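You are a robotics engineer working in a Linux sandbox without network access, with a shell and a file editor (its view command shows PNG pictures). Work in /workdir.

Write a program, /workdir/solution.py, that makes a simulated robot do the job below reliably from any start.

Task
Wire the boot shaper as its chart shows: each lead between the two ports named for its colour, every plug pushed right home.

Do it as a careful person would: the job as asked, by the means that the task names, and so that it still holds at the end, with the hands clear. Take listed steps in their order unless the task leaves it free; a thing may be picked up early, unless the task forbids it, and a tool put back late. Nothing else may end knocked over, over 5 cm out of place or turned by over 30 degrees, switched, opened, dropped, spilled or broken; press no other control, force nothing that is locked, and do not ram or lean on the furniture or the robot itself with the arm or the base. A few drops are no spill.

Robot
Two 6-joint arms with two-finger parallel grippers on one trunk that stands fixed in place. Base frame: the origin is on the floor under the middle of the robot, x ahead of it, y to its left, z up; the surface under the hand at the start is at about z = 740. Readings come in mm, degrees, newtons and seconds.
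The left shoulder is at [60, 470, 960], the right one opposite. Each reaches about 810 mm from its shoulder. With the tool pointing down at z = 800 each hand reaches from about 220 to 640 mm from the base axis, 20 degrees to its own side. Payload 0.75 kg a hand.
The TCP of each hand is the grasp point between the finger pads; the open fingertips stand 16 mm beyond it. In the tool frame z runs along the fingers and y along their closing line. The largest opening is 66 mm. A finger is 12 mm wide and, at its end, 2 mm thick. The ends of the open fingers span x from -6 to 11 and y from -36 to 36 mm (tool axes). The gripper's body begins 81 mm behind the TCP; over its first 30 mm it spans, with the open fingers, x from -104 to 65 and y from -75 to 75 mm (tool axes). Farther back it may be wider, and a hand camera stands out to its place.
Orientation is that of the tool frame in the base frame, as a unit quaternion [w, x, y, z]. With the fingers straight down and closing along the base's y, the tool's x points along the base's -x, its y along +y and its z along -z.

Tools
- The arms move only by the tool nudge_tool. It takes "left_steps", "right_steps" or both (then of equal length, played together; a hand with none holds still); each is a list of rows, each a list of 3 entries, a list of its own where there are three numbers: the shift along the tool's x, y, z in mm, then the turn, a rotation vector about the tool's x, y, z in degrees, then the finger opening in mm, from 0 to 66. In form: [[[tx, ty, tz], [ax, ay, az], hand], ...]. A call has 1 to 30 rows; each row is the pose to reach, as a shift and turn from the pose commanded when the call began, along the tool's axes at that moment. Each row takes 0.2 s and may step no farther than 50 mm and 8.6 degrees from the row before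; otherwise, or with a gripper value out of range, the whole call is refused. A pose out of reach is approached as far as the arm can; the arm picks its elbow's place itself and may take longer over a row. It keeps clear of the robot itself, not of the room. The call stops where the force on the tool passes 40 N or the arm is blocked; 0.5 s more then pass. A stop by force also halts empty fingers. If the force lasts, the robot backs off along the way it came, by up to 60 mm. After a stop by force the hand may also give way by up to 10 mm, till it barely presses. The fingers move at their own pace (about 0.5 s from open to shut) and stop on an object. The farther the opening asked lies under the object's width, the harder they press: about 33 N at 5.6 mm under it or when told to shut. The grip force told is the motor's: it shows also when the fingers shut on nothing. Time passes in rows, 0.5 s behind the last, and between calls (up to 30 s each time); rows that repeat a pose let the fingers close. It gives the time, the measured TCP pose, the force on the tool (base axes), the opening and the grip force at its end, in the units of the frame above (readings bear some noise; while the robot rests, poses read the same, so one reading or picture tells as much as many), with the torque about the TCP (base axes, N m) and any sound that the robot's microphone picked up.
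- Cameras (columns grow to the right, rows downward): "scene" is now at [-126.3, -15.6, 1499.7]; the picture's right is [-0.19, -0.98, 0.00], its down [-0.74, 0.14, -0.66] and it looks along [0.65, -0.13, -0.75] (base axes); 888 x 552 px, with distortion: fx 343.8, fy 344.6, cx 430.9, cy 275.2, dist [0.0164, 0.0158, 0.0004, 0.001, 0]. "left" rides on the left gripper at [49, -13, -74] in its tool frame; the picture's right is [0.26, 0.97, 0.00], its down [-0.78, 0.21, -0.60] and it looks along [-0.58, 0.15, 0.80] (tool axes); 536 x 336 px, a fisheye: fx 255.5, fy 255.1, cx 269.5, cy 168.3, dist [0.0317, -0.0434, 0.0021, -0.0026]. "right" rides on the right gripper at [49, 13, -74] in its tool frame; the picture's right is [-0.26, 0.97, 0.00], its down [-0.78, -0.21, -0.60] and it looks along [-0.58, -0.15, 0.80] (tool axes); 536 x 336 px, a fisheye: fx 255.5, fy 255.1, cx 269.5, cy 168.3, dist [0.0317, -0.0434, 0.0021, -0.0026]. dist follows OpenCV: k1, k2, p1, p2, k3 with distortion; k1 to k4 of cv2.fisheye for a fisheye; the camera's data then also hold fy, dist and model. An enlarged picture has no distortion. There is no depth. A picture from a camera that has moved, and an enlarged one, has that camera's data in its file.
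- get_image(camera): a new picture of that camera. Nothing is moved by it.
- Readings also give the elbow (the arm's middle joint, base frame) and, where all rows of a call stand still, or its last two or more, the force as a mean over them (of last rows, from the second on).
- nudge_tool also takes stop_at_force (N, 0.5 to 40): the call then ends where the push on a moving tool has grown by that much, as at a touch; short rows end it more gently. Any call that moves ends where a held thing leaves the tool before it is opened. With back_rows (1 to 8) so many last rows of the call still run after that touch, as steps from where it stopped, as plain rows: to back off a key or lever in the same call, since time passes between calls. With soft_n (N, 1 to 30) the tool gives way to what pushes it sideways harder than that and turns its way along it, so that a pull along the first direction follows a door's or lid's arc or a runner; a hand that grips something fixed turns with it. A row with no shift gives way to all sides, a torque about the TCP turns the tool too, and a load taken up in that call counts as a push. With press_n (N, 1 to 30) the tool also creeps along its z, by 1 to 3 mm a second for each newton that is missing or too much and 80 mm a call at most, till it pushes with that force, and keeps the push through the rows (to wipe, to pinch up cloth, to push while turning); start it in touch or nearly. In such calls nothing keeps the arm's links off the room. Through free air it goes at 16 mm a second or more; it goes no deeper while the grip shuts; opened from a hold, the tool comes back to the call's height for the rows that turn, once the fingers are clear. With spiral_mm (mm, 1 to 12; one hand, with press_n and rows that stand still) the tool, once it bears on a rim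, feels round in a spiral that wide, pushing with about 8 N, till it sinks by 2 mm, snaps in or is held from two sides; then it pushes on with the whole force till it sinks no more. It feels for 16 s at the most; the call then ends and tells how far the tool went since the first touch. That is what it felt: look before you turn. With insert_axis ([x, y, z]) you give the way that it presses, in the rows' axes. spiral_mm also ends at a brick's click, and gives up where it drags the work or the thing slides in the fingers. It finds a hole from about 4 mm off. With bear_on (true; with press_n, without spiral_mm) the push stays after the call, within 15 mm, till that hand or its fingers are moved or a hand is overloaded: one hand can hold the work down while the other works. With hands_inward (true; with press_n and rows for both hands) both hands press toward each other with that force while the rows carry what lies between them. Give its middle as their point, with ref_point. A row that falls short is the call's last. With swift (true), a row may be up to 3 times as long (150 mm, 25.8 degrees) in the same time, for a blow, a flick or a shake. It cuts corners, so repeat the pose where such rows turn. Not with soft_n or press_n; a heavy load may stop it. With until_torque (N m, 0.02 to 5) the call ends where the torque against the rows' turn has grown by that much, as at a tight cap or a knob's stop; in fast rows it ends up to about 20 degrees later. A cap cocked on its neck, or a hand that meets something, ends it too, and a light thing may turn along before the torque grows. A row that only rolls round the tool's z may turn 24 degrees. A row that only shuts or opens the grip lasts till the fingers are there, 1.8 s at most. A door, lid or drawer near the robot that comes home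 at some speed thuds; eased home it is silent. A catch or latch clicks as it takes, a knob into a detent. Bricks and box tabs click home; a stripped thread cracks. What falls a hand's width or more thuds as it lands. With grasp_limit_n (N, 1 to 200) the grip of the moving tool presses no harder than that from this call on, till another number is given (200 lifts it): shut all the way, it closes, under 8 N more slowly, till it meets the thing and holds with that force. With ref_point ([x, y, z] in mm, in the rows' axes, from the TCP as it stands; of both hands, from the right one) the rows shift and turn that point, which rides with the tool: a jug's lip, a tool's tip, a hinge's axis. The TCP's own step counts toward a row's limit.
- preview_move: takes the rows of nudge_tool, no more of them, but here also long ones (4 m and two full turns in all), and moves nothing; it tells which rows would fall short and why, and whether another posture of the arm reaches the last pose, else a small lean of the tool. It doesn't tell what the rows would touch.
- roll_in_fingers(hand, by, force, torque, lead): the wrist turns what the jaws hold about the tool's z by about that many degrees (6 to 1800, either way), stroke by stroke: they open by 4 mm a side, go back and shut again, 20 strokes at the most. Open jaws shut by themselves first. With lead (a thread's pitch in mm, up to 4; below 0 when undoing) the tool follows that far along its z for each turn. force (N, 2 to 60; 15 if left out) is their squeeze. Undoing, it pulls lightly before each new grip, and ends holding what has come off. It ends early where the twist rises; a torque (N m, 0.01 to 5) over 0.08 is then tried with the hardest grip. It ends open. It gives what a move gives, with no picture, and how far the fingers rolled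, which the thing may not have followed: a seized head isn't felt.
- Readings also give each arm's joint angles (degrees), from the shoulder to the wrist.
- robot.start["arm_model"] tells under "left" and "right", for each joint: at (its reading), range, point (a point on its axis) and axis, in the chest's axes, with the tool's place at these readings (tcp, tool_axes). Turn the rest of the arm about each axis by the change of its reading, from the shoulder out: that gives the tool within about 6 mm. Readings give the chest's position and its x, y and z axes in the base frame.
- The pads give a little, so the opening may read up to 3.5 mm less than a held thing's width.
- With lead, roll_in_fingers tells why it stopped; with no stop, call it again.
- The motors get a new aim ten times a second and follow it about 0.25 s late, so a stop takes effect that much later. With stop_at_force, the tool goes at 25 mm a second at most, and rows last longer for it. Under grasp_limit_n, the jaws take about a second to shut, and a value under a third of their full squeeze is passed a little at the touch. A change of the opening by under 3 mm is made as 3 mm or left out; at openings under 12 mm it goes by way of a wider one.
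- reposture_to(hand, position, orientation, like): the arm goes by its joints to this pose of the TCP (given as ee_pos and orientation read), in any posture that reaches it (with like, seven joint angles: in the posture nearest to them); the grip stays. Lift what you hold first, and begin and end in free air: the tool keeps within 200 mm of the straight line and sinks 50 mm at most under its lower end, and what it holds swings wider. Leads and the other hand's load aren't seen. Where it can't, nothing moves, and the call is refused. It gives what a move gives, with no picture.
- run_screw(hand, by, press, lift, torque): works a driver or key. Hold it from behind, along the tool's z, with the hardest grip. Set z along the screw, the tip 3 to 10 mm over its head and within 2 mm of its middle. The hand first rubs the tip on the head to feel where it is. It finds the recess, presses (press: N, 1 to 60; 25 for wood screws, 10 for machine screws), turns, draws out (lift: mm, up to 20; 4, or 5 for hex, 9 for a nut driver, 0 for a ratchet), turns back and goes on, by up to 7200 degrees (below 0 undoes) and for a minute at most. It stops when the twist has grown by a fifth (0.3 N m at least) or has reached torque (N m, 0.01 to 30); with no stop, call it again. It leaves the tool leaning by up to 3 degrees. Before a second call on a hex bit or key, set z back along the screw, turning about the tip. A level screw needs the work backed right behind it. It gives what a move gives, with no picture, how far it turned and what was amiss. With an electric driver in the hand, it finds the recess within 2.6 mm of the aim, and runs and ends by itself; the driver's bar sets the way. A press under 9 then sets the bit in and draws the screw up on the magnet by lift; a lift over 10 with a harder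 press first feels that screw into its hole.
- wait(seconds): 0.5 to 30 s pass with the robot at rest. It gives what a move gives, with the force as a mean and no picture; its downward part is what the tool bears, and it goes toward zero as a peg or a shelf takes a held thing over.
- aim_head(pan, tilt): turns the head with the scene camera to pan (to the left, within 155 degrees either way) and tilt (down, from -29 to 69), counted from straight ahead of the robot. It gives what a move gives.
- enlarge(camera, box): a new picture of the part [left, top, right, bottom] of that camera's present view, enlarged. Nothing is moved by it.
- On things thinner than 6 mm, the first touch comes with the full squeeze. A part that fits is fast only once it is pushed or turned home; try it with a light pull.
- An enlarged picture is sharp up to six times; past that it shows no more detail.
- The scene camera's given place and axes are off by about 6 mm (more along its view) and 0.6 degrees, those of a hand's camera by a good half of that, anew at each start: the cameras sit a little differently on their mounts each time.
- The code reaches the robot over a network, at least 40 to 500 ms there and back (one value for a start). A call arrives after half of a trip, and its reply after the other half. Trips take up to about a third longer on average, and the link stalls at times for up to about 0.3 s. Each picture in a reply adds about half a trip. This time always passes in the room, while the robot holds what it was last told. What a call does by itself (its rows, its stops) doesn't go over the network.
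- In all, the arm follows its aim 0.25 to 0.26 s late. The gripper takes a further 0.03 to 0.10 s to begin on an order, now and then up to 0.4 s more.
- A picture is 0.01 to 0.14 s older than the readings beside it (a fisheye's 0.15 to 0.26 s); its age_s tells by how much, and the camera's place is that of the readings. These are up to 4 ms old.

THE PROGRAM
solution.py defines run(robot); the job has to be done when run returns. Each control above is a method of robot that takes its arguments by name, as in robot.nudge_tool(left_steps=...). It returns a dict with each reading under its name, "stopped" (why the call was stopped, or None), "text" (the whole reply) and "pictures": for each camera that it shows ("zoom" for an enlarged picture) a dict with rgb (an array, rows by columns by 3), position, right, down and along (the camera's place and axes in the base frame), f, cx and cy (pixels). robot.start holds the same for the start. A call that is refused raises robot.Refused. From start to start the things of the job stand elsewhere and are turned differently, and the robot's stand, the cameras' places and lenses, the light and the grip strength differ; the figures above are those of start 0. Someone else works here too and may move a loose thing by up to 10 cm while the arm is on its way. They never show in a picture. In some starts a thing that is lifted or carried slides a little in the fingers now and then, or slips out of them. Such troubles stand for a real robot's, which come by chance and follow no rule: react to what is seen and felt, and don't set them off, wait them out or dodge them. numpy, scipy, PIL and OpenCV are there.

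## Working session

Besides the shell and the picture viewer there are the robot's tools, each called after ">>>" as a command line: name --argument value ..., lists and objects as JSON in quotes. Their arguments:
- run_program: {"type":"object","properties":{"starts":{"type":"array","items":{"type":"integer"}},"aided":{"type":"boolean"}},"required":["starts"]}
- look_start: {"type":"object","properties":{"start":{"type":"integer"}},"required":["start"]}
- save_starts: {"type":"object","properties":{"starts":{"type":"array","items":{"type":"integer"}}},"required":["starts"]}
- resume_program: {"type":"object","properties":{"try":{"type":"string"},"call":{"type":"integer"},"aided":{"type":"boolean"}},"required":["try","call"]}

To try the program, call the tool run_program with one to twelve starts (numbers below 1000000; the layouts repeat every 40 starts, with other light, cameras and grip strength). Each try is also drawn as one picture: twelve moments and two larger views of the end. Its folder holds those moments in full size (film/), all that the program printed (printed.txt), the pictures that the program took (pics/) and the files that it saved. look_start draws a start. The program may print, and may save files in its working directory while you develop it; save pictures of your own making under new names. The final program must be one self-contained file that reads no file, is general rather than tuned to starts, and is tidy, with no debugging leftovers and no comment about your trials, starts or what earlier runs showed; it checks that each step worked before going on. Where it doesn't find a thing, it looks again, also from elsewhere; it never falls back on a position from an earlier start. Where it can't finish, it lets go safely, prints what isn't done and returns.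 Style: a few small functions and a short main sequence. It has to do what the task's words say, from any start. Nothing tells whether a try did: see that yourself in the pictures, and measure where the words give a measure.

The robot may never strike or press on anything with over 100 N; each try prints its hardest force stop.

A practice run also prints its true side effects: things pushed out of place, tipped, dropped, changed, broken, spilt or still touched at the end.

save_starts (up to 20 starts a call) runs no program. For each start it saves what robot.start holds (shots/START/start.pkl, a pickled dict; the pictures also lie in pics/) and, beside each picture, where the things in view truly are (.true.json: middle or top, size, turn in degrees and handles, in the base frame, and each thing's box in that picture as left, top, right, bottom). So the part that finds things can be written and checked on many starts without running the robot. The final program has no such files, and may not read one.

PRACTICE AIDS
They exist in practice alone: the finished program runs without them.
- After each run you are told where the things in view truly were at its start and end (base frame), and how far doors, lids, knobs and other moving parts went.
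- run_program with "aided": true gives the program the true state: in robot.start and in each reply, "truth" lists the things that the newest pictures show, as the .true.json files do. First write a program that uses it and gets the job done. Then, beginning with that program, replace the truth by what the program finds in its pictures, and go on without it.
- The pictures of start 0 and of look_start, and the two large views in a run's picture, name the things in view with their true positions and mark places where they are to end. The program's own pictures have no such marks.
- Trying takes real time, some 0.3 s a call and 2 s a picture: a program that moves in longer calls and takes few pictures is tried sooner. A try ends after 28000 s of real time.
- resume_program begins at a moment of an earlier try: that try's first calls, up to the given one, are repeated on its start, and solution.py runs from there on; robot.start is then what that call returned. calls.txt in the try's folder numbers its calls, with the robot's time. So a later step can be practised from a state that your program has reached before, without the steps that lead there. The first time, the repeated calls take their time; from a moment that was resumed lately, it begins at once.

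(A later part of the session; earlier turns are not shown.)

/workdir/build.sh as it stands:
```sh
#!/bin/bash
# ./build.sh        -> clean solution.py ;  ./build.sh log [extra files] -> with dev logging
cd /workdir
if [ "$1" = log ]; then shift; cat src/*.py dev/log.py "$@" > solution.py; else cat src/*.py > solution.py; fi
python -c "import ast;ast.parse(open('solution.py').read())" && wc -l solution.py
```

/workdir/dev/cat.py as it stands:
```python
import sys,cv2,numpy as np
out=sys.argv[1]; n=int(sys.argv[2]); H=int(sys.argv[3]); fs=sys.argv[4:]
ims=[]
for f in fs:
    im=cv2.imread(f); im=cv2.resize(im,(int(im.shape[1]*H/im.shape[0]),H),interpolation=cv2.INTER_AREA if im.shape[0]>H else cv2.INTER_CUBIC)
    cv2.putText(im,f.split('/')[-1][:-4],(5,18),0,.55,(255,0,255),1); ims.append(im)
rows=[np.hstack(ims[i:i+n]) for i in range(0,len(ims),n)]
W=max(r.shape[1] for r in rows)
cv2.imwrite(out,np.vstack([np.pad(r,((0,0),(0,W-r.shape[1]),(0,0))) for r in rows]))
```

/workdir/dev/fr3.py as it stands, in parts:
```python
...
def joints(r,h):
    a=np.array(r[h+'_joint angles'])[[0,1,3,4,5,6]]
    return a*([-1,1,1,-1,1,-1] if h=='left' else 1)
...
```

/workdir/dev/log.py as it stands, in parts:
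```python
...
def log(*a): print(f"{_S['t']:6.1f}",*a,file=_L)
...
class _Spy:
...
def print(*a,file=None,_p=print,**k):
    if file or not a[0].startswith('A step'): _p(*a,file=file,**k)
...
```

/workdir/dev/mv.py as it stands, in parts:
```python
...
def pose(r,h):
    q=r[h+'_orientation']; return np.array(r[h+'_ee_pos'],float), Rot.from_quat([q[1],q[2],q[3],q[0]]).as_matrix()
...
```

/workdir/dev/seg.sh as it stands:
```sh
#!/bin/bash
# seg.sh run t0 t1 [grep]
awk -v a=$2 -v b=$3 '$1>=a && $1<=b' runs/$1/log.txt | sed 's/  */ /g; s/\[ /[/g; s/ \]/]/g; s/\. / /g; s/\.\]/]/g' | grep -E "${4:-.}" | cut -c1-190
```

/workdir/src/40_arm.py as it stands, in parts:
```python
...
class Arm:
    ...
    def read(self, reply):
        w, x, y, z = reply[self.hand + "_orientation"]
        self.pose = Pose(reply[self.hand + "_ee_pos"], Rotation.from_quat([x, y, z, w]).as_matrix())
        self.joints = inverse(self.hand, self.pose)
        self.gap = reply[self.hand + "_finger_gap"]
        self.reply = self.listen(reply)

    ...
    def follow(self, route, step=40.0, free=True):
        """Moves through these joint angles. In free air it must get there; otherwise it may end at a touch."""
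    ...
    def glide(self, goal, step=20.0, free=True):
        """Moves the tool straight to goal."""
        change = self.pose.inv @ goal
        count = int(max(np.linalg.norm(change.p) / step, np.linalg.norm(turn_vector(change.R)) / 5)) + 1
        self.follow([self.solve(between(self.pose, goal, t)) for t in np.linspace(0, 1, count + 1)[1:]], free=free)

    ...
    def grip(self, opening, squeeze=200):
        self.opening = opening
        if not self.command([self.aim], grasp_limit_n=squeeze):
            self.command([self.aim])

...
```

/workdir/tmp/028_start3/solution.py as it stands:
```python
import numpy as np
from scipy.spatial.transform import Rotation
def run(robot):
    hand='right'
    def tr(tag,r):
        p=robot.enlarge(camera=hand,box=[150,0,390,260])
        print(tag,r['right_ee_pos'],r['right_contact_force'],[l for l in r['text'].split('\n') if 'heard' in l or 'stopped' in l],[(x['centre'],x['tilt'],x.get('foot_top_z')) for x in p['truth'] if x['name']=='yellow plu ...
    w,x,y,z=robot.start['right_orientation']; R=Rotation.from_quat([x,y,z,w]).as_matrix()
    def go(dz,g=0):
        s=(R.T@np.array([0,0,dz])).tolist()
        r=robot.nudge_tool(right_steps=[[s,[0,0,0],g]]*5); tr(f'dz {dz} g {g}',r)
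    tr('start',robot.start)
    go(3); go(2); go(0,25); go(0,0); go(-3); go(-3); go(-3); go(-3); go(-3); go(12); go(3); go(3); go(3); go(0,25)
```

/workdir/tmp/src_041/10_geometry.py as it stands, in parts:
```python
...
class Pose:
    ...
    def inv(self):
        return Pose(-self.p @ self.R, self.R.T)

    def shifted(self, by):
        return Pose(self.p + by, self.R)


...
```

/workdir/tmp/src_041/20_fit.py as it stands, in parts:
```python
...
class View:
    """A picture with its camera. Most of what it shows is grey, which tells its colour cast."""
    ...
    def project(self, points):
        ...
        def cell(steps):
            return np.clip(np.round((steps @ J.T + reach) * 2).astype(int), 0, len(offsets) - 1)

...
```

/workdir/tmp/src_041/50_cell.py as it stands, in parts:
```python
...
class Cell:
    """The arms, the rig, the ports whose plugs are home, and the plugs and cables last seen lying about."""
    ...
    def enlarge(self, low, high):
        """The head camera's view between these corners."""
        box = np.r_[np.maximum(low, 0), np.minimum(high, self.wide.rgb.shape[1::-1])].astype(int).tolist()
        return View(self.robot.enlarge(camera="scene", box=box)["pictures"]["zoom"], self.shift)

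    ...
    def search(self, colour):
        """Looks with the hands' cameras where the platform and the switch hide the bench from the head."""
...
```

```bash
cd /workdir; python dev/sum.py runs/042_start* 2>&1 | cut -c1-230; dev/seg.sh 042_start84 290 500 | cut -c1-190 | grep -v "hardest press of base, trunk or arm so far: [0-9]* N$" | grep -v conf
```

```text
== runs/042_start69 11/10 D11* D21 D12 P11 P14 T D11 R R! R! P! D! D! P70d!* D12 D13 D13 D110ds!* P11 | 1286.7 END real 2199
   566 v077 blu L (438,-41 y96) t90/0r-24 c86 -> (292,-50 y176) !! it is not where it was seen
   591 v080 blu R (438,-41 y-72) t90/0r23 c75 -> (336,-200 y-138) !! it is not where it was seen
   617 v083 blu search search R (420,-47 y-72) t90/0 c45 -> (292,-80 y125 p10) RIGHTF HEAT !! it is not where it was seen
   658 v088 blu search search R (420,-47 y84) t55/0 c13 -> RIGHTF HEAT !! there is no room for the hand
   697 v092 blu search search R (421,-47 y78) t55/0 c64 -> RIGHTF HEAT !! there is no room for the hand
   746 v096 blu search search R (420,-48 y78) t72/0 c22 -> (292,-80 y125 p10) RIGHTF HEAT [40N] [40N] !! the fingers closed to 0.0 mm DRAWN True
   1080 v147 bla L (301,555 y90) t55/0 c0 -> START [40N] [40N] DRAWN True SWEEP OK e1 p10
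== runs/042_start84 2/10 D11 R* Paa! R P11 P! P! R!* | 489.6 CRASH Traceback (most recent call last):489.6 END real 830
   147 v016 gre L (367,112 y96) t90/0 c0 -> (456,198 y32 p10) LEFTF PROBE askew askew !! the plug lies askew in the fingers
   380 v034 gre L (468,-74 y-144) t90/0 c45 -> (432,108 y-109 p10) LEFTF PROBE !! there is no room for the hand
   406 v036 gre L (468,-74 y-144) t90/0 c45 -> (432,108 y-109 p10) LEFTF PROBE !! there is no room for the hand
   432 v038 gre L (468,-74 y-144) t90/180 c45 -> (410,109 y163) [40N] !! ouble('the left arm was held up [40N] !! ouble('the left arm was held up [40N] !! ouble('the left arm was held up [40N] !! ouble('the left arm was held up [4
== runs/042_start85 11/10 P11 P11 R R R R ?! ?! ?100d! D14 D12 P11 P13 D11 D11a P13 D11* P11 | 1374.7 END real 2402
   386 v036 red search search search search !! no way to take the red lead
   433 v041 red search search search search !! no way to take the red lead
   480 v046 red search search search search !! no way to take the red lead DRAWN True
== runs/042_start86 10/10 D12 R Daa! D11 D20! P! Paa! P15* D12 P15 D21 P11 P11 D11* D11 | 1229.5 END real 2287
   157 v019 gre L (453,-22 y-72) t55/0 c22 -> PROBE L askew askew !! the plug lies askew in the fingers
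   301 v036 gre L (477,270 y126) t55/0 c64 -> LEFTF PROBE e2 p0 !! the plug or the port is not to be seen
   387 v047 gre L (503,274 y156) t90/0 c0 -> (430,190 y-103 p10) LEFTF PROBE !! the fingers closed to 26.6 mm
   427 v050 gre L (503,272 y162) t90/0 c13 -> (430,188 y-104 p10) LEFTF PROBE askew askew !! the plug lies askew in the fingers
== runs/042_start87 10/10 P12 P11 Daa! P11 P12 P15 D11 D! ?! ?! D190dn! D! P! D21 P11 P11 P21 | 1289.1 END real 2405
   192 v024 gre L (502,0 y-126) t55/0 c64 -> LEFTF PROBE askew askew !! the plug lies askew in the fingers
   603 v075 blu R (513,-56 y36) t55/0 c13 -> RIGHTF HEAT !! it is not where it was seen
   631 v077 blu search search search search !! no way to take the blue lead
   674 v082 blu search search search search !! no way to take the blue lead
   716 v087 blu search search R (530,-68 y72) t55/0 c64 -> RIGHTF HEAT !! there is no room for the hand DRAWN False NECK e19 p0 !! the plug will not come out of HEAT R
   888 v115 blu R (513,-58 y-48) t55/0 c26 -> RIGHTF HEAT !! it is not where it was seen
   914 v117 yel R (442,-79 y156) t90/0 c0 -> (386,-86 y121 p10) PROBE R !! the hand cannot get at the port
== runs/042_start89 10/10 P11 D11 P11 P14 D11 P!* P11* P! Daa! Daa! D41 D12 D42 P11 | 1186.3 END real 2190
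   457 v061 yel R (235,-344 y-90) t90/0 c45 -> (277,-428 y-101 p10) RIGHTF PROBE [40N] !! the fingers closed to 0.0 mm
   584 v076 blu R (388,-124 y-162) t72/0 c0 -> (377,-307 y-108 p10) RIGHTF HEAT !! RIGHT FORM HEAT cannot be told from its neighbours
   676 v083 blu R (384,-293 y-120) t55/0 c13 -> RIGHTF HEAT askew askew !! the plug lies askew in the fingers
   746 v088 blu R (384,-284 y-120) t55/0 c22 -> RIGHTF HEAT askew askew !! the plug lies askew in the fingers
== runs/042_start90 10/10 P13 P11 P13! P11 P12 D11 P12 P11 D11 D21 | 797.9 END real 1509
   190 v027 red L (463,230 y156) t90/0 c0 -> (408,348 y109 p10) LEFTF HEAT [thud] OK e1 p3
== runs/042_start91 10/10 D15 D11 P11 P13a P12 R! R P11 P12 D110* P11 P212n* | 949.5 END real 1746
   409 v062 gre L (470,-85 y66) t72/180 c45 -> (432,278 y83) !! the fingers closed to 0.0 mm
== runs/042_start93 10/10 R D11 R D11 P111 P11 P14 P29 P11 P14 D11 D11 | 978.3 END real 1748
== runs/042_start94 10/10 D12 R D21 P110 D21 D12 D11 R P21 P12 D31 D21 | 861.0 END real 1578
== runs/042_start95 10/10 D11 D11 R R P11 P11 P12 R P11 P42 P11 D11 D11 | 890.8 END real 1558
== runs/042_start96 9/10 P12 R D21! P11 P13 P11 D11 P12 P11 D11 D11 | 886.6 END real 1572
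   163 v017 gre L (342,-79 y-84) t55/0 c26 -> LEFTF PROBE e2 p1 !! the plug or the port is not to be seen
 292.1 SURVEY v024 green (435,163,746 y90 p0) (456,-134,746 y-90 p0) | true [432, 167, 746]t90 [455, -134, 746]t90
 292.1 PLAN left (435,163,746 y90 p0) t72/0 c0 -> (322,169,747 y-171 p10) PROBE L
 303.4 sight v025 (432,167,746 y93 p-4) d [-3.3 3.6 -0.3] [100 100 91]
 306.8 sight v026 (433,167,746 y93 p-3) d [0.7 -0 -0.1] [100 99 91]
 315.8 down [433.7 157.3 756.7] err [0.7 -0.8 -1.2] F [-4.8, 3.3, 11.4] dt 5.9 g 25.9
 317.4 grip 0 200 -> 11.3 33.0 [431 156.5 756.3]
 328.4 grip 0 4 -> 11.9 5.7 [351.7 176.1 773]
 333.7 down [335.2 174.2 755.9] err [3.1 -0.1 0.7] F [-7.5, 6.6, 6.4] dt 5.3 g 12.2
 335.1 grip 0 200 -> 11.1 33.2 [335 173.7 755.8]
 336.9 held v027 True pad [-2.1 0.6 -1.3] tilt 61 rot [2 -6 -1] [100 100 100] gap 11.1
 343.5 port v028 PROBE L off [1 7.6 -1.1] exp [-2.1 4.8 -0.7] -50:5.42 8:7.79 8:7.84 7:7.80 64:5.58
 343.5 look v029 pad [-4.2 1.8 0.1] tilt 64 rot [1 -9 0] [80 99 100] disc d [-0.4 -1.6 -0] 100 tip [-101.2 56.7] gap 63.5 pr 63.5 lean [19 -4] tz []
 350.1 look v030 pad [-3.3 1.1 0.4] tilt 63 rot [2 -8 0] [98 86 100] disc d [-1.3 -0.7 2.9] 100 tip [-8.5 3.5] gap 23.2 pr 23.2 lean [0 0] tz [(820, 0)]
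 352.6 look v031 pad [-2.9 1.3 0.4] tilt 63 rot [2 -8 0] [87 86 100] disc d [-0.3 0 -0.3] 100 tip [-0.1 0.6] gap 17.0 pr 17.0 lean [0 0] tz [(814, 1)]
 358.7 push [0 0 -6] err [1.2 0.2 0.7] F [5.5, -5.4, -2.3] g 11.1
 358.7 look v032 pad [-2.8 0.9 0.5] tilt 64 rot [2 -9 0] [100 97 100] disc d [0.1 -0.1 0.2] 100 tip [0.9 -0.1] gap 6.6 pr 6.8 lean [1 0] tz [(804, 1)]
 358.7 ENTERED True az -10 q [-47 53 74 96 34 -119]
 363.2 ! heard: snap
 363.2 push [0 0 -15] err [-0.4 0 -2.5] F [4.2, -4.8, -4.5] g 11.1
 364.6 look v033 pad [-3.1 1.1 -0.2] tilt 63 rot [2 -8 0] [87 0 96] disc d [0.1 0.3 -0.1] 100 tip [0.3 -0.1] gap -0.1 pr -0.1 lean [0 0] tz [(797, 1)]
 368.3 grip 25 200 -> 25.1 0.1 [579.4 60.8 808.7]
 370.5 INSERTED PROBE L True true [582, 56, 797]t1 [474, -72, 748]t81
 380.2 SURVEY v034 green (468,-74,746 y-144 p-0) | true [582, 56, 797]t0 [473, -75, 750]t70
 380.2 PLAN left (468,-74,746 y-144 p-0) t90/0 c45 -> (432,108,747 y-109 p10) LEFT FORM PROBE
 392.6 sight v035 (474,-73,750 y-153 p-22) d [5.9 1 4.4] [99 98 97]
 392.6 RECOVER Trouble('there is no room for the hand')
 395.7 grip 29 200 -> 29.2 0.2 [443.7 -32.1 839.1]
 397.9 TROUBLE Trouble('there is no room for the hand')
 405.8 SURVEY v036 green (468,-74,746 y-144 p-0) | true [582, 56, 797]t0 [473, -75, 750]t70
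 405.8 PLAN left (468,-74,746 y-144 p-0) t90/0 c45 -> (432,108,747 y-109 p10) LEFT FORM PROBE
 418.1 sight v037 (475,-73,751 y-157 p-12) d [6.5 1.2 4.6] [99 100 97]
 418.1 RECOVER Trouble('there is no room for the hand')
 421.5 grip 30 200 -> 30.2 0.0 [443.5 -30.6 838.9]
 423.7 TROUBLE Trouble('there is no room for the hand')
 431.6 SURVEY v038 green (468,-74,746 y-144 p-0) | true [582, 56, 797]t0 [473, -75, 750]t70
 431.6 PLAN left (468,-74,746 y-144 p-0) t90/180 c45 -> (410,109,746 y163 p0) 
 444.5 sight v039 (477,-71,753 y-152 p-21) d [8.5 2.8 7.5] [100 96 98]
 447.9 sight v040 (478,-73,751 y-155 p-12) d [1.2 -1.6 -2.9] [94 74 97]
 455.6 down [476 -66.9 763.2] err [0.2 1.3 -2.3] F [-13.3, 16.0, 3.9] dt 4.5 g 26.2
 457.2 grip 0 200 -> 11.3 32.8 [476.2 -67.4 762.9]
 466.9 grip 0 4 -> 11.9 6.0 [421.4 109.4 777]
 471.8 down [420.9 109.9 760.2] err [1.2 -0.3 1.7] F [-7.9, 7.1, 3.5] dt 4.9 g 11.9
 473.9 grip 25 200 -> 25.1 0.1 [420.8 110 760.2]
 480.8 ! stopped in row 15 (left hand): F passed its limit at 40 N 
 480.8 TROUBLE survey Trouble('the left arm was held up')
 482.6 ! stopped in row 4 (left hand): F passed its limit at 40 N 
 482.6 TROUBLE survey Trouble('the left arm was held up')
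 484.4 ! stopped in row 4 (left hand): F passed its limit at 40 N 
 484.4 TROUBLE survey Trouble('the left arm was held up')
 486.2 ! stopped in row 4 (left hand): F passed its limit at 40 N 
 486.2 TROUBLE survey Trouble('the left arm was held up')
 487.9 ! stopped in row 4 (left hand): F passed its limit at 40 N 
 489.6 ! stopped in row 3 (left hand): F passed its limit at 40 N 
 489.6 CRASH Traceback (most recent call last):
 489.6 END real 830
```

View /workdir/runs/042_start84/film.png

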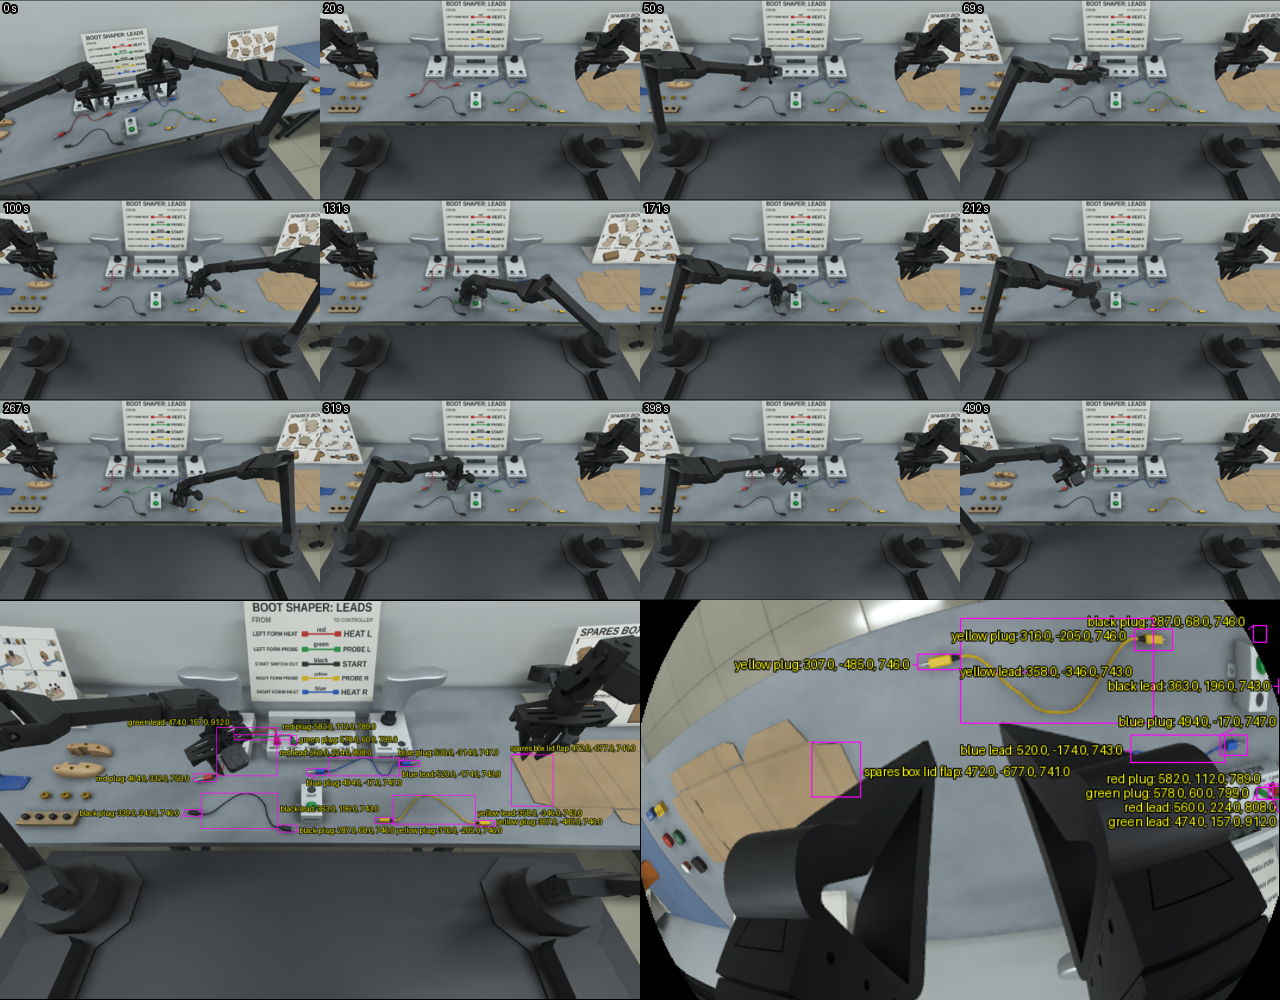

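```bash
cd /workdir; ls runs/042_start84/film; tail -22 runs/042_start84/calls.txt | cut -c1-200; cat src/60* | sed -n 1,140p
```

```text
00_0s.png
01_20s.png
02_50s.png
03_69s.png
04_100s.png
05_131s.png
06_171s.png
07_212s.png
08_267s.png
09_319s.png
10_398s.png
11_490s.png
205 447.9 s nudge_tool
206 448.4 s enlarge
207 451.1 s nudge_tool
208 452.7 s nudge_tool
209 454.1 s nudge_tool
210 455.6 s nudge_tool
211 457.2 s nudge_tool
212 459.0 s nudge_tool
213 463.9 s nudge_tool
214 465.5 s nudge_tool
215 466.9 s nudge_tool
216 469.0 s nudge_tool
217 470.4 s nudge_tool
218 471.8 s nudge_tool
219 473.9 s nudge_tool
220 476.2 s nudge_tool
221 480.8 s nudge_tool
222 482.6 s nudge_tool
223 484.4 s nudge_tool
224 486.2 s nudge_tool
225 487.9 s nudge_tool
226 489.6 s nudge_tool


# ---------------------------------------------------------------- planning

SLACK = 255.0  # how far from its port the other end of a lead can be carried
TETHER = 195.0  # and how near it is drawn when it is let go
BACK = 90.0
TILTS = (72, 55, 90)
BODY, NECK, CABLE, NOSE = 3, 23, 45, -24  # how far behind a plug's middle the fingers take it
PIVOT, LIMIT = 30.0, 700.0  # costs
PAD = np.array([3.0, 0.0, 9.5])


def cheapest(options):
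    return min(options, key=lambda option: option[0], default=(np.inf, None))


class Grasp:
    """A way to take a lying plug: the angle from its pin to the fingers, the hand's yaw and roll, and where."""

    def __init__(self, colour, tilt=55, yaw=0, roll=0, rear=BODY):
        self.colour, self.tilt, self.rear, self.turned = colour, tilt, rear, 180 * (abs(yaw) > 90)
        self.pivotable = rear == BODY and not self.turned
        self.insertable = self.pivotable and tilt == 55 and abs(roll) < 20
        self.kind = tilt, self.turned, self.pivotable, self.insertable
        width, skew = {BODY: WIDTH[colour], NOSE: 4.0}.get(rear, 7.0), np.radians(abs(abs(yaw) - self.turned))
        self.opening = width / np.cos(skew) + 12 * np.tan(skew) + (11 if rear == NOSE else 14)
        R = about(2, yaw) @ about(0, roll) @ about(1, tilt - 90) @ about(0, 180)
        tips = np.array(list(product((-2, 8), (-width / 2 - 3, width / 2 + 3), (16,)))) @ R.T
        self.tool = Pose((*((-rear, 0, 0) - R @ PAD)[:2], 2.5 - WIDTH[colour] / 2 - tips[:, 2].min()), R)
        self.points, self.margins = hand_points(self.opening)
        self.cost = (50 + 2 * abs(roll)) * skew + 1.5 * abs(roll) + 1.5 * abs(rear - BODY)

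    @cached_property
    def squared(self):
        """The grasp once the fingers have squared the plug."""
        return Grasp(self.colour, self.tilt, self.turned, 0, self.rear)


@cache
def all_grasps(colour):
    slants = [*product((0, -15, 15, -30, 30), (0, -15, 15)), (0, -30), (0, 30)]
    ways = product(TILTS, (0, 180), slants, (BODY, NECK, CABLE, NOSE))
    grasps = [Grasp(colour, tilt, turned + yaw, roll, rear) for tilt, turned, (yaw, roll), rear in ways]
    return sorted(grasps, key=lambda grasp: grasp.cost)


def strain(hand, tool, back=BACK):
    """The cost of the postures at this tool pose and on the way in along the fingers; infinite out of range."""
    postures = [inverse(hand, tool @ Pose((0, 0, -d))) for d in (0, back)]
    if any(q is None for q in postures) or np.abs(postures[0] - postures[1]).max() > 70:
        return np.inf
    spare = min(np.min([q - JOINT_RANGES[:, 0], JOINT_RANGES[:, 1] - q]) for q in postures)
    return np.inf if spare < 2 else 2 * max(14 - spare, 0)


def grasp_cost(cell, hand, target, grasp):
    """How awkward this grasp is on a plug, or a piece of cable, that lies so; infinite where it cannot be done."""
    tool = target @ grasp.tool
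    cost = strain(hand, tool)
    if cost == np.inf:
        return cost
    points = tool(grasp.points)
    way = np.array([points, points - 40 * tool.R[:, 2]])
    rooms = cell.room(way) - grasp.margins
    if rooms.min() < -1 or (points[:, 2] - 2 * grasp.margins).min() < BENCH - 9:
        return np.inf
    others = [other((x, 0, 0)) for colour, plugs in cell.loose.items() for other in plugs
              if np.linalg.norm(other.p - target.p) > 8 for x in range(-20, 11 + int(PIN[colour]), 10)]
    crowding = max(14 - np.linalg.norm(points[:, None] - others, axis=2).min(), 0) if others else 0
    repeats = sum(np.linalg.norm(tool.p - taken.p) < 15 and np.trace(tool.R.T @ taken.R) > 2.9 for taken in cell.taken)
    tightness = 4 * max(12 - rooms.min(), 0) + 25 * max(2 - rooms.min(), 0) + 90 * cell.snags(points[grasp.margins > 0])
    return cost + grasp.cost + tightness + 6 * crowding + 120 * repeats


def adjusted(cell, hand, target, grasp, seen):
    """The best grasp of this kind, for which the hand need not turn much, on a target that proves to point as seen."""
    planned, target = target @ grasp.tool, Pose(target.p, seen.R)
    if angle(planned.R[:, 1], (target @ grasp.tool).R[:, 1]) < 6:
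        return grasp
    options = []
    for other in all_grasps(grasp.colour):
        if other.kind == grasp.kind and (cost := grasp_cost(cell, hand, target, other)) < np.inf:
            change = np.abs(inverse(hand, target @ other.tool) - inverse(hand, planned)).max()
            if change < 110:
                options.append((cost + change / 2, other))
    if not options:
        raise Trouble("there is no room for the hand")
    return cheapest(options)[1]


def upright(disc, azimuth, gap=0.0):
    """A plug's pose over a port, its upper face toward a hand that points this way; at gap 0 it is home."""
    return Pose(disc((0, 0, HALF_BODY + gap)), axes(-disc.R[:, 2], -heading(azimuth)))


def stance(cell, hand, port, held):
    """The cost and azimuth of the best way for this hand to put a plug, held so, into the port."""
    (points, margins), best = hand_points(28.0), (np.inf, None)
    for azimuth in range(-130, 131, 5):
        tool = upright(cell.port(port), azimuth) @ held.inv
        cost = strain(hand, tool, 110.0)
        if cost < np.inf:
            clear = (cell.room(tool(points)) - margins)[points[:, 2] < -10].min()
            cost += 3 * max(70 - inverse(hand, tool)[2], 0) + 3 * max(10 - clear, 0) + abs(azimuth) / 5
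            best = cheapest([best, (cost if clear > -3 else np.inf, azimuth)])
    return best


def chord(end, tail):
    """The frame of a lead that lies between these points, at its first end."""
    return Pose(end, axes((end - tail) * (1, 1, 0), UP))


def trailing(cell, plug, point, slack=SPAN):
    """Where a loose plug comes to lie when its mate is taken to the point, and the cost of that."""
    way = (plug.p - point) * (1, 1, 0)
    drag = np.linalg.norm(way) - slack
    if drag <= 0:
        return plug, 0.2 * max(-0.3 * slack - drag, 0)
    end = Pose(plug.p - drag * unit(way), axes(way, UP))
    return end, 0.15 * drag + 120 * (cell.room(np.linspace(plug.p, end.p, 8)[1:]).min() < 10)


Move = namedtuple("Move", "hand target grasp spot port by_cable", defaults=[False])


class Plan:
    """Weighs what to do next with a lead.

    In a move, a hand takes a plug or the cable and goes to a spot on the bench, to a port, or by the one to the other.
    A lead that has to wait is only drawn aside: off the ports that it covers, or off the lead that it pins.
    """

    def __init__(self, cell, colour, pinned=None):
        due = [port for port in cell.due_ports(colour) if port not in cell.covered and not pinned]
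        self.cell, self.colour, self.pinned, self.anchor = cell, colour, pinned, cell.anchor(colour)
        self.ports, self.waiting = due or cell.open_ports(colour), not due
        self.pressing, self.slanted, self.steep = (Grasp(colour, tilt) for tilt in (45, 55, 90))
        self.cable, self.stances = cell.bench(BENCH + WIDTH[colour] / 2)[cell.cables[colour] > 0], {}
```

```bash
cd /workdir; cat > dev/hook.py <<'E'

def run(robot):
    robot=_Spy(robot); cell=Cell(robot); arm=cell.arms['left']; arm.opening=25.
    def snap(tag):
        r=robot.get_image(camera='scene'); w=View(r['pictures']['scene']); m=w.project(arm.pose.p)
        z=robot.enlarge(camera='scene',box=[int(m[0]-90),int(m[1]-70),int(m[0]+90),int(m[1]+50)])['pictures']['zoom']['rgb']
        l=robot.get_image(camera='left')['pictures']['left']['rgb']
        cv2.imwrite(f'h_{tag}_a.png',(255*(z[...,::-1]/255)**.6).astype(np.uint8)); cv2.imwrite(f'h_{tag}_b.png',(255*(l[...,::-1]/255)**.6).astype(np.uint8))
        pl=[np.array(x['centre']) for x in r['truth'] if x['name']=='green plug']
        print(tag,arm.pose.p.round(),arm.joints.round(),[arm.pose.inv(p).round() for p in pl],pl)
    snap('0')
    arm.grip(66); snap('1')
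    arm.glide(arm.pose.shifted((30,-30,-60)),free=False); snap('2')
E
./build.sh log dev/hook.py
```

```text
1857 solution.py
```

>>> resume_program --try "042_start84" --call 221 --aided true

```text
start 84: the program ran to its end; ended at 489 s after 11 calls; force stops 2, the hardest at 40 N; side effects: green lead b is still touched; green lead is still touched; picture: runs/043_start84/film.png
truly, at the start (base frame, mm): red lead middle [493.0, 268.0, 743.0]; red plug middle [416.0, 393.0, 747.0], turned -32.0 degrees; red plug middle [505.0, 111.0, 747.0], turned -100.0 degrees; green lead middle [402.0, -261.0, 744.0]; green plug middle [368.0, -117.0, 746.0], turned -173.0 degrees; green plug middle [343.0, -396.0, 746.0], turned -165.0 degrees; black lead middle [363.0, 196.0, 743.0]; black plug middle [339.0, 343.0, 746.0], turned -26.0 degrees; black plug middle [287.0, 68.0, 746.0], turned -175.0 degrees; yellow lead middle [358.0, -346.0, 743.0]; yellow plug middle [316.0, -205.0, 746.0], turned -12.0 degrees; yellow plug middle [307.0, -485.0, 746.0], turned -177.0 degrees; blue lead middle [521.0, -176.0, 743.0]; blue plug middle [493.0, -21.0, 747.0], turned -76.0 degrees; blue plug middle [530.0, -314.0, 747.0], turned -103.0 degrees
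truly, at the end (base frame, mm): red lead middle [560.0, 224.0, 808.0]; red plug middle [464.0, 332.0, 750.0], turned 19.0 degrees; red plug middle [582.0, 112.0, 789.0], turned 177.0 degrees; green lead middle [487.0, 137.0, 875.0]; green plug middle [582.0, 56.0, 799.0], turned 77.0 degrees; green plug middle [437.0, 172.0, 929.0], turned -5.0 degrees; black lead middle [363.0, 196.0, 743.0]; black plug middle [339.0, 343.0, 746.0], turned -26.0 degrees; black plug middle [287.0, 68.0, 746.0], turned -175.0 degrees; yellow lead middle [358.0, -346.0, 743.0]; yellow plug middle [316.0, -205.0, 746.0], turned -24.0 degrees; yellow plug middle [307.0, -485.0, 746.0], turned 166.0 degrees; blue lead middle [520.0, -174.0, 743.0]; blue plug middle [494.0, -17.0, 747.0], turned -143.0 degrees; blue plug middle [530.0, -314.0, 747.0], turned -64.0 degrees; spares box lid flap middle [472.0, -677.0, 741.0], turned to 0.0 degrees (shut 90.0, open 0.0)
truly, parts that move: spares box lid flap turns from 90 (shut) to 0 (open) degrees: 0 at the start, 0 to 0 on the way, 0 at the end
0 [384. 196. 928.] [-40.  16.  95.  -0.  68. 112.] [array([107., 209., 137.]), array([ 27.,  23., -83.])] [array([579.,  58., 798.]), array([ 417.,  190., 1012.])]
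1 [386. 193. 927.] [-40.  16.  95.  -1.  67. 113.] [array([110., 202., 139.]), array([ 26.,  22., -84.])] [array([579.,  58., 798.]), array([ 417.,  189., 1012.])]
2 [418. 166. 865.] [-40.  28.  88.  -0.  62. 111.] [array([ 91., 173.,  73.]), array([ 20.,   6., -63.])] [array([582.,  56., 799.]), array([437., 172., 928.])]
```

```bash
cd /workdir; R=runs/043_start84; python dev/cat.py tmp/m.png 3 340 $R/h_0_a.png $R/h_1_a.png $R/h_2_a.png $R/h_0_b.png $R/h_1_b.png $R/h_2_b.png
```

```text
(no output)
```

View /workdir/tmp/m.png

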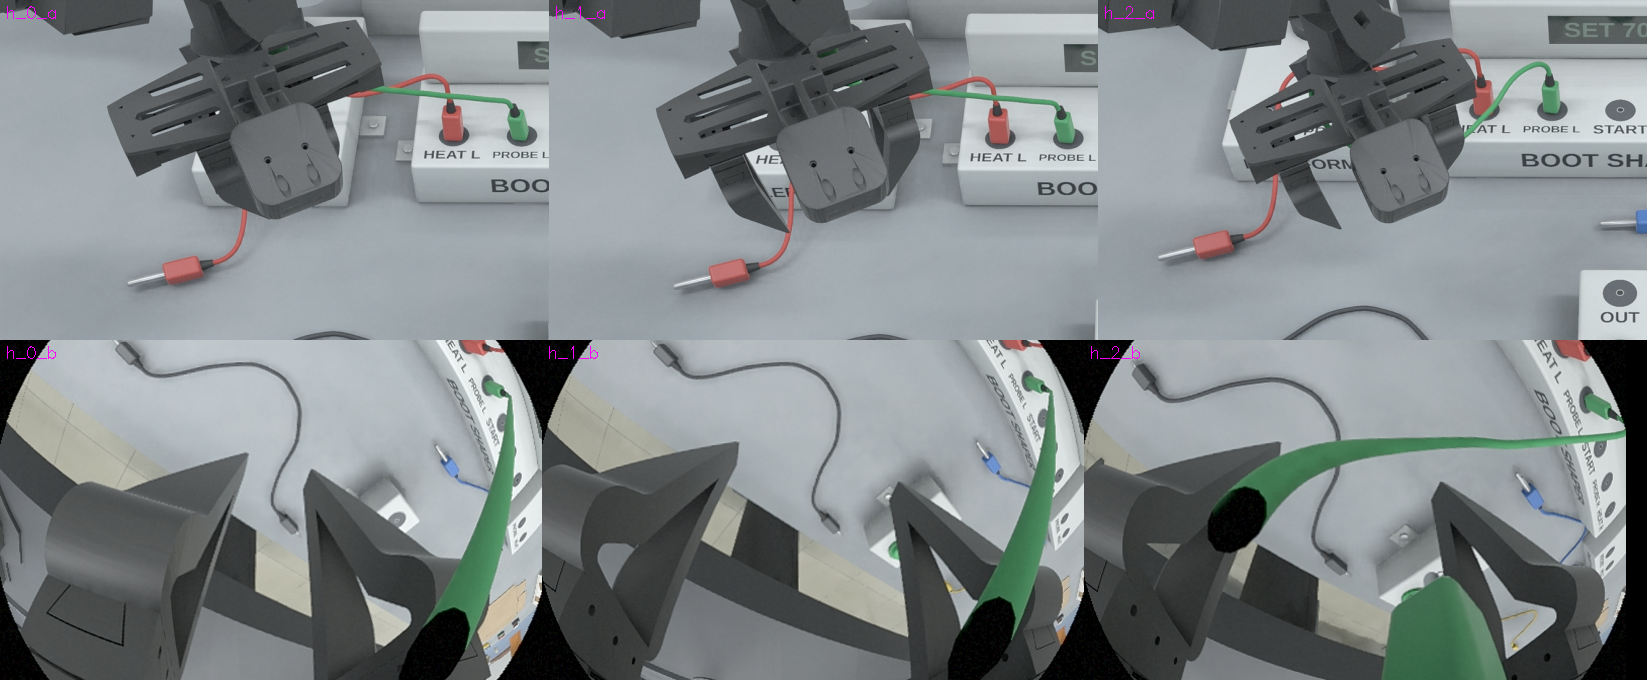

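```bash
cd /workdir; cat > dev/t78.py <<'E'
import glob,re
for f in sorted(glob.glob('runs/03[2369]_*/log.txt')+glob.glob('runs/04[012]*/log.txt')):
    n={}; col=None; L=open(f).read().split('\n')
    for i,l in enumerate(L):
        if ' SURVEY ' in l: col=l.split()[3]; anch=bool(re.search(r', (78[89]|79\d)\]t\d\b',l))
        if ' PLAN ' in l and '/180' in l:
            nxt=next((m for m in L[i+1:] if ' SURVEY ' in m or 'TROUBLE' in m),'')
            print(f[5:16],col,'ANCH' if anch else 'free',l.strip()[:110],'|',nxt.strip()[7:70] if 'TROUBLE' in nxt else '')
E
python dev/t78.py | grep -c free; python dev/t78.py | grep ANCH; sed -n 140,320p src/60*
```

```text
29
032_start26 green ANCH 267.6 PLAN right  (463,-89,746 y-144 p0) t55/180 c26 -> (497,23,746 y-108 p-0) | ROUBLE Trouble('the fingers closed to 0.0 mm')
032_start27 green ANCH 456.5 PLAN left  (447,-62,746 y174 p0) t90/180r-24 c86 -> (374,139,746 y155 p0) | 
032_start32 green ANCH 179.1 PLAN right  (380,-57,746 y132 p0) t72/180 c13 -> (380,36,746 y-148 p0) | 
032_start39 red ANCH 609.5 PLAN left  (516,196,748 y-24 p0) t90/180r23 c56 -> (337,191,748 y172 p0) | ROUBLE Trouble('it is not where it was seen')
033_start26 green ANCH 324.6 PLAN right  (393,-126,746 y-162 p0) t55/180 c0 -> (386,116,746 y-145 p-0) | 
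033_start26 black ANCH 1184.2 PLAN left  (576,164,746 y-120 p-0) t72/180r23 c73 -> (473,175,746 y123 p-0) | TROUBLE Trouble('it is not where it was seen')
033_start26 black ANCH 1213.2 PLAN left  (577,166,746 y-120 p-0) t55/180r23 c75 -> (473,175,746 y98 p-0) | TROUBLE Trouble('there is no room for the hand')
033_start26 black ANCH 1238.5 PLAN left  (577,166,746 y-120 p-0) t72/180r23 c73 -> (473,175,746 y123 p-0) | TROUBLE TypeError("can't multiply sequence by non-int of type '
033_start33 green ANCH 329.0 PLAN right  (501,-47,746 y-132 p0) t55/180 c26 -> (481,75,746 y-137 p-0) | ROUBLE TypeError("can't multiply sequence by non-int of type 'n
033_start62 green ANCH 208.4 PLAN right  (510,-184,746 y-96 p0) t55/180r-24 c40 -> (430,92,746 y-159 p-0) | 
033_start71 green ANCH 191.4 PLAN right  (419,-105,746 y-162 p0) t72/180 c0 -> (382,33,746 y171 p0) | 
036_start46 blue ANCH 944.8 PLAN left  (515,118,748 y132 p0) t55/180 c26 -> (390,-110,748 y143 p0) | 
036_start48 green ANCH 347.4 PLAN left CABLE (464,6,746 y79 p0) t90/180 c22 -> (448,248,748 y79 p-0) | 
036_start62 green ANCH 525.7 PLAN right  (479,-98,746 y-144 p0) t72/180 c13 -> (386,63,746 y-145 p0) | 
036_start66 green ANCH 430.9 PLAN right  (463,-114,746 y-126 p0) t72/180 c0 -> (495,-71,746 y-100 p0) | 
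036_start66 green ANCH 483.6 PLAN right  (496,-77,746 y-132 p0) t72/180 c13 -> (474,19,746 y-112 p0) | 
036_start73 green ANCH 337.1 PLAN right  (488,-78,746 y-132 p0) t55/180 c26 -> (475,69,746 y-137 p-0) | 
039_start41 red ANCH 348.7 PLAN left  (531,184,748 y-150 p0) t55/180r-24 c54 -> (409,246,748 y104 p-0) | 
039_start42 blue ANCH 674.3 PLAN left  (432,127,748 y174 p0) t72/180 c0 -> (389,-48,748 y151 p0) | 
040_start65 green ANCH 169.7 PLAN left  (432,-77,746 y174 p0) t55/180 c13 -> (456,251,746 y107 p0) | 
040_start67 green ANCH 552.1 PLAN left  (441,-63,746 y162 p0) t72/180 c43 -> (410,201,746 y108 p0) | 
041_start82 blue ANCH 692.9 PLAN left  (452,131,748 y174 p0) t72/180 c0 -> (388,-47,748 y151 p0) | 
041_start83 blue ANCH 281.8 PLAN right  (479,-273,748 y96 p0) t55/180r-24 c86 -> (355,-165,748 y-115 p0) | 
041_start83 green ANCH 577.0 PLAN left  (432,-63,746 y-162 p0) t90/180 c45 -> (400,196,746 y108 p0) | 
042_start84 green ANCH 431.6 PLAN left  (468,-74,746 y-144 p-0) t90/180 c45 -> (410,109,746 y163 p0) | ROUBLE survey Trouble('the left arm was held up')
        self.cable, self.stances = cell.bench(BENCH + WIDTH[colour] / 2)[cell.cables[colour] > 0], {}
        for port in self.ports:
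            costs = {hand: stance(cell, hand, port, self.slanted.tool.inv)[0] for hand in HANDS}
            self.stances |= {(hand, port): cost - min(costs.values()) for hand, cost in costs.items() if cost < np.inf}

    @property
    def unsure(self):
        """Whether a plug of the lead is out of sight."""
        return len(self.cell.loose[self.colour]) < len(self.cell.open_ports(self.colour))

    def lost_end(self):
        """The point where the cable goes out of sight; None if nothing of it is seen."""
        known = [plug.p for plug in self.cell.loose[self.colour]] + ([] if self.anchor is None else [self.anchor])
        spans = np.linalg.norm(self.cable[:, None] - np.reshape(known, (-1, 3)), axis=2)
        return cheapest(zip(self.cell.room(self.cable) - np.where(spans < SPAN, spans, 0).sum(1), self.cable))[1]

    def mate(self, plug):
        """The lead's other loose plug, or a guess at it; None if that one is in a port."""
        if not self.unsure:
            return next((other for other in self.cell.loose[self.colour] if other is not plug), None)
        end = self.lost_end()
        return chord(plug((-240, 0, 0)) if end is None or distance(end, plug.p) < 120 else end, plug.p)

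    def points_of(self, colours):
        """Points on what is seen of these leads."""
        cell = self.cell
        plugs = [plug((x, 0, 0)) for colour in colours for plug in cell.loose[colour] for x in (0, 25)]
        return np.vstack([cell.bench(BENCH)[sum(cell.cables[colour] for colour in colours) > 0][::10], *plugs])

    def takes(self, target):
        """The cost, hand and grasp of the cheapest workable grasp of each kind."""
        kinds = {}
        for grasp, hand in product(all_grasps(self.colour), HANDS):
            kind = hand, grasp.kind
            best = kinds.get(kind, (np.inf,))
            if grasp.cost < best[0]:
                kinds[kind] = cheapest([best, (grasp_cost(self.cell, hand, target, grasp), hand, grasp)])
        return [take for take in kinds.values() if take[0] < np.inf]

    def onward(self, hand, mate):
        """The cost and name of the best port for a plug in this hand, with what that does to the mate."""
        ways = []
        for port in self.ports:
            cost, point = self.stances.get((hand, port), np.inf), self.cell.port(port).p
            if mate and cost < np.inf:
                end, drag = trailing(self.cell, mate, point, TETHER)
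                hemmed = 9 * max(60 - self.cell.room(end.p), 0) + 3 * max(170 - distance(mate.p, point), 0)
                cost += drag + min(hemmed, 400)
            ways.append((cost, port))
        return cheapest(ways)

    def within(self, point, length):
        return self.anchor is None or distance(point, self.anchor) < length

    def free_points(self, room):
        """Points of the bench that have this much room and that the lead can reach."""
        grid = self.cell.bench(BENCH + WIDTH[self.colour] / 2)[:-170:22, ::30].reshape(-1, 3)
        grid = grid[(self.cell.room(grid) > room) & (grid[:, 0] > max(PLATFORM_EDGE + 80, self.cell.rig.p[0] - 280))]
        return [point for point in grid if self.within(point, SLACK)]

    def overlap(self, plug, mate, point, tail, pinned):
        """The cost of what still lies beyond these points, or on the rig, once the whole lead is drawn to here."""
        old, new = distance(plug.p, mate.p), distance(point, tail)
        bow = chord(plug.p, mate.p).inv(self.cable[::30])
        laid = chord(point, tail)(bow[(np.abs(bow[:, 1]) < 130) & (bow[:, 0] < 0)] * (new / old, 1, 1))
        ahead, aside, _ = (laid[:, None] - pinned).T
        beyond = ((ahead + 35) * (np.abs(aside) < 20)).max(0, initial=0)
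        cost = 5 * beyond.sum() / max(len(laid), 1) + 2 * beyond.max(initial=0) + 30 * (self.cell.room(laid) < 0).sum()
        return cost + 8 * max(old - new, 0) + angle(point - tail, plug.p - mate.p)

    def places(self, plug, mate):
        """The cost of bringing the plug to each free point, its pose there in line with its cable, and the mate's."""
        cell, found = self.cell, []
        others = [other.p for plugs in cell.loose.values() for other in plugs if other is not plug] + cell.bad_spots
        covered = [cell.port(port).p for port, colour in cell.covered.items() if colour == self.colour and self.waiting]
        cables, pinned = self.points_of(set(CHART) - {self.colour}), self.pinned and self.points_of([self.pinned])
        for point in self.free_points(45):
            if mate:
                end, cost = trailing(cell, mate, point)
                cost += self.unsure * 2 * max(90 - distance(end.p, mate.p), 0)
                cost += self.overlap(plug, mate, point, end.p, pinned) if self.pinned else 0
            else:
                end, cost = Pose(self.anchor), 0.3 * max(180 - distance(point, self.anchor), 0)
                cost += sum(4 * max(105 - angle((point - end.p) * (1, 1, 0), port - end.p), 0) for port in covered)
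            cost += 0.08 * distance(point, plug.p) + 0.5 * max(80 - cell.room(point), 0)
            cost += sum(1.5 * max(70 - distance(point, other), 0) for other in others)
            cost += 1.5 * (40 - np.linalg.norm(cables - point, axis=1).min(initial=40))
            found.append((cost, chord(point, end.p), mate and end))
        return sorted(found, key=lambda place: place[0])

    def pivot(self, hand, places):
        """The cost, spot and port of the best way for this hand to swivel its plug on the bench and go on to a port."""
        best = (LIMIT, None, None)
        for cost, place, mate in places:
            onward, port = self.onward(hand, mate) if cost < best[0] else (np.inf, None)
            for yaw in range(-105, 106, 15):
                taut = 0 if self.anchor is None else distance(place.p, self.anchor) + 0.6 * abs(yaw) - SLACK + 20
                total = PIVOT + cost + onward + 0.3 * abs(yaw) + max(taut, 0)
                if total < best[0]:
                    laid = place @ Pose(R=about(2, yaw))
                    total += grasp_cost(self.cell, hand, laid, self.pressing)
                    best = cheapest([best, (total, laid @ self.pressing.tool, port)])
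        return best

    def prospect(self, plug, mate):
        """The cost of going on with a plug that is to lie so, which its cable may swing either way."""
        costs = np.full(3, 260 + 0.3 * min(abs(plug.p[1] - self.cell.port(port).p[1]) for port in self.ports))
        for hand in {hand for hand, _ in self.stances}:
            takes = [min(grasp_cost(self.cell, hand, plug @ Pose(R=about(2, yaw)), grasp) + extra
                         for grasp, extra in ((self.slanted, 0), (self.steep, PIVOT + 20))) for yaw in (-30, 0, 30)]
            costs = np.minimum(costs, self.onward(hand, mate)[0] + np.array(takes))
        return costs.mean()

    def insertion(self, plug, mate, takes, places):
        """The best move that ends with this plug in a port. It may not swing a loose lead far round on the way."""
        best = (LIMIT, None)
        places = [place for place in places if not mate or angle(place[1].R[:, 0], plug.p - mate.p) < 55]
        for hand in {hand for hand, _ in self.stances}:
            onward, port = self.onward(hand, mate)
            ways = {"insertable": (onward, None, port), "pivotable": self.pivot(hand, places)}
            for kind, (cost, spot, port) in ways.items():
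                best = cheapest([best] + [(cost + take + 120 * self.unsure, Move(hand, plug, grasp, spot, port))
                                          for take, by, grasp in takes if by == hand and getattr(grasp, kind)])
        return best

    def relocation(self, plug, takes, places, limit):
        """The best move, under this cost, that lays the plug where the lead is easier to go on with."""
        best, easiest = (limit, None), cheapest(takes)[0]
        for cost, place, mate in places:
            if cost + easiest < best[0] and distance(place.p, plug.p) > 50 and self.within(place.p, TETHER + 10):
                cost += min(self.prospect(place, mate), self.prospect(mate, place) if mate else np.inf)
                for (take, hand, grasp), yaw in product(takes, (0, -25, 25, -50, 50)):
                    total, laid = cost + take + 0.5 * abs(yaw), place @ Pose(R=about(2, yaw))
                    total += 60 * (self.anchor is not None and grasp.turned > 0)
                    if total < best[0]:
                        total += grasp_cost(self.cell, hand, laid, grasp.squared) - grasp.squared.cost
                        best = cheapest([best, (total, Move(hand, plug, grasp, laid @ grasp.squared.tool, None))])
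        return best

    def plug_move(self):
        """The best move of one of the loose plugs, or None."""
        plugs, best, toll = self.cell.loose[self.colour], (LIMIT, None), 70 + 15 * self.cell.tries[self.colour]
        for plug in plugs:
            mate, takes = self.mate(plug), self.takes(plug)
            if takes:
                places = self.places(plug, mate)
                best = best if self.waiting else cheapest([best, self.insertion(plug, mate, takes, places)])
                cost, move = self.relocation(plug, takes, places, best[0] - toll if best[1] else LIMIT)
                best = (cost + toll, move) if move else best
        return best[1]

    def tug(self):
        """A move that takes the cable near a hidden or hemmed-in end and draws that end into the open; or None."""
        cell, plugs, best = self.cell, self.cell.loose[self.colour], (np.inf, None)
        pieces = [piece for piece in cable_poses(self.cable) if self.anchor is None or not self.within(piece.p, 100)]
        if not pieces:
            return None
        end = self.lost_end() if self.unsure else plugs[cell.tries[self.colour] % len(plugs)].p
        shifts = [point - end for point in self.free_points(70) if distance(point, end) > 70]
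        shifts = sorted(shifts, key=np.linalg.norm)[:12]
        for piece in sorted(pieces, key=lambda piece: distance(piece.p, end)):
            far = (0.6 if self.anchor is None else 3) * abs(distance(piece.p, end) - 50)
            for (take, hand, grasp), shift in product(self.takes(piece) if far < best[0] else (), shifts):
                laid = piece.shifted(shift * (1, 1, 0))
                cost = far + take + 0.3 * np.linalg.norm(shift) + (90 - grasp.tilt)
                slack = self.within(laid.p, 190) or not self.within(piece.p, distance(laid.p, self.anchor))
                if cost < best[0] and grasp.rear == BODY and slack:
                    cost += grasp_cost(cell, hand, laid, grasp)
                    best = cheapest([best, (cost, Move(hand, piece, grasp, laid @ grasp.tool, None, True))])
        return best[1]

    def retreat(self, hand, port):
        """The tool pose that lays down a plug from this port so far off that the whole lead follows into the open."""
        start = Pose(self.cell.port(port).p)
        places = [(cost + 3 * max(120 - distance(end.p, start.p), 0), place, end)
                  for cost, place, end in self.places(start, start)]
        move = self.relocation(start, [(0, hand, self.slanted)], places, np.inf)[1]
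        if move is None:
            raise Trouble("there is no room to lay the lead down")
        return move.spot
```

```bash
cd /workdir; cat > dev/hook.py <<'E'

def run(robot):
    robot=_Spy(robot); cell=Cell(robot); arm=cell.arms['left']; arm.opening=66.
    def snap(tag):
        r=robot.get_image(camera='left'); l=r['pictures']['left']['rgb']
        cv2.imwrite(f'h_{tag}_b.png',(255*(l[...,::-1]/255)**.6).astype(np.uint8))
        r=robot.get_image(camera='scene')
        pl=[np.array(x['centre']) for x in r['truth'] if x['name']=='green plug']
        print(tag,arm.pose.p.round(),arm.joints.round(),arm.reply['stopped'],[arm.pose.inv(p).round() for p in pl],pl)
    base=Pose((440,120,880),arm.pose.R)
    arm.glide(base,free=False); snap('0')
    q=arm.joints.copy()
    for i,dq in enumerate(([0,0,0,0,0,-90],[0,0,0,0,0,-180],[0,0,0,0,0,50],[0,0,0,0,0,0])):
        arm.follow([q+np.array(dq)],free=False); snap(str(i+1))
E
./build.sh log dev/hook.py
```

```text
1858 solution.py
```

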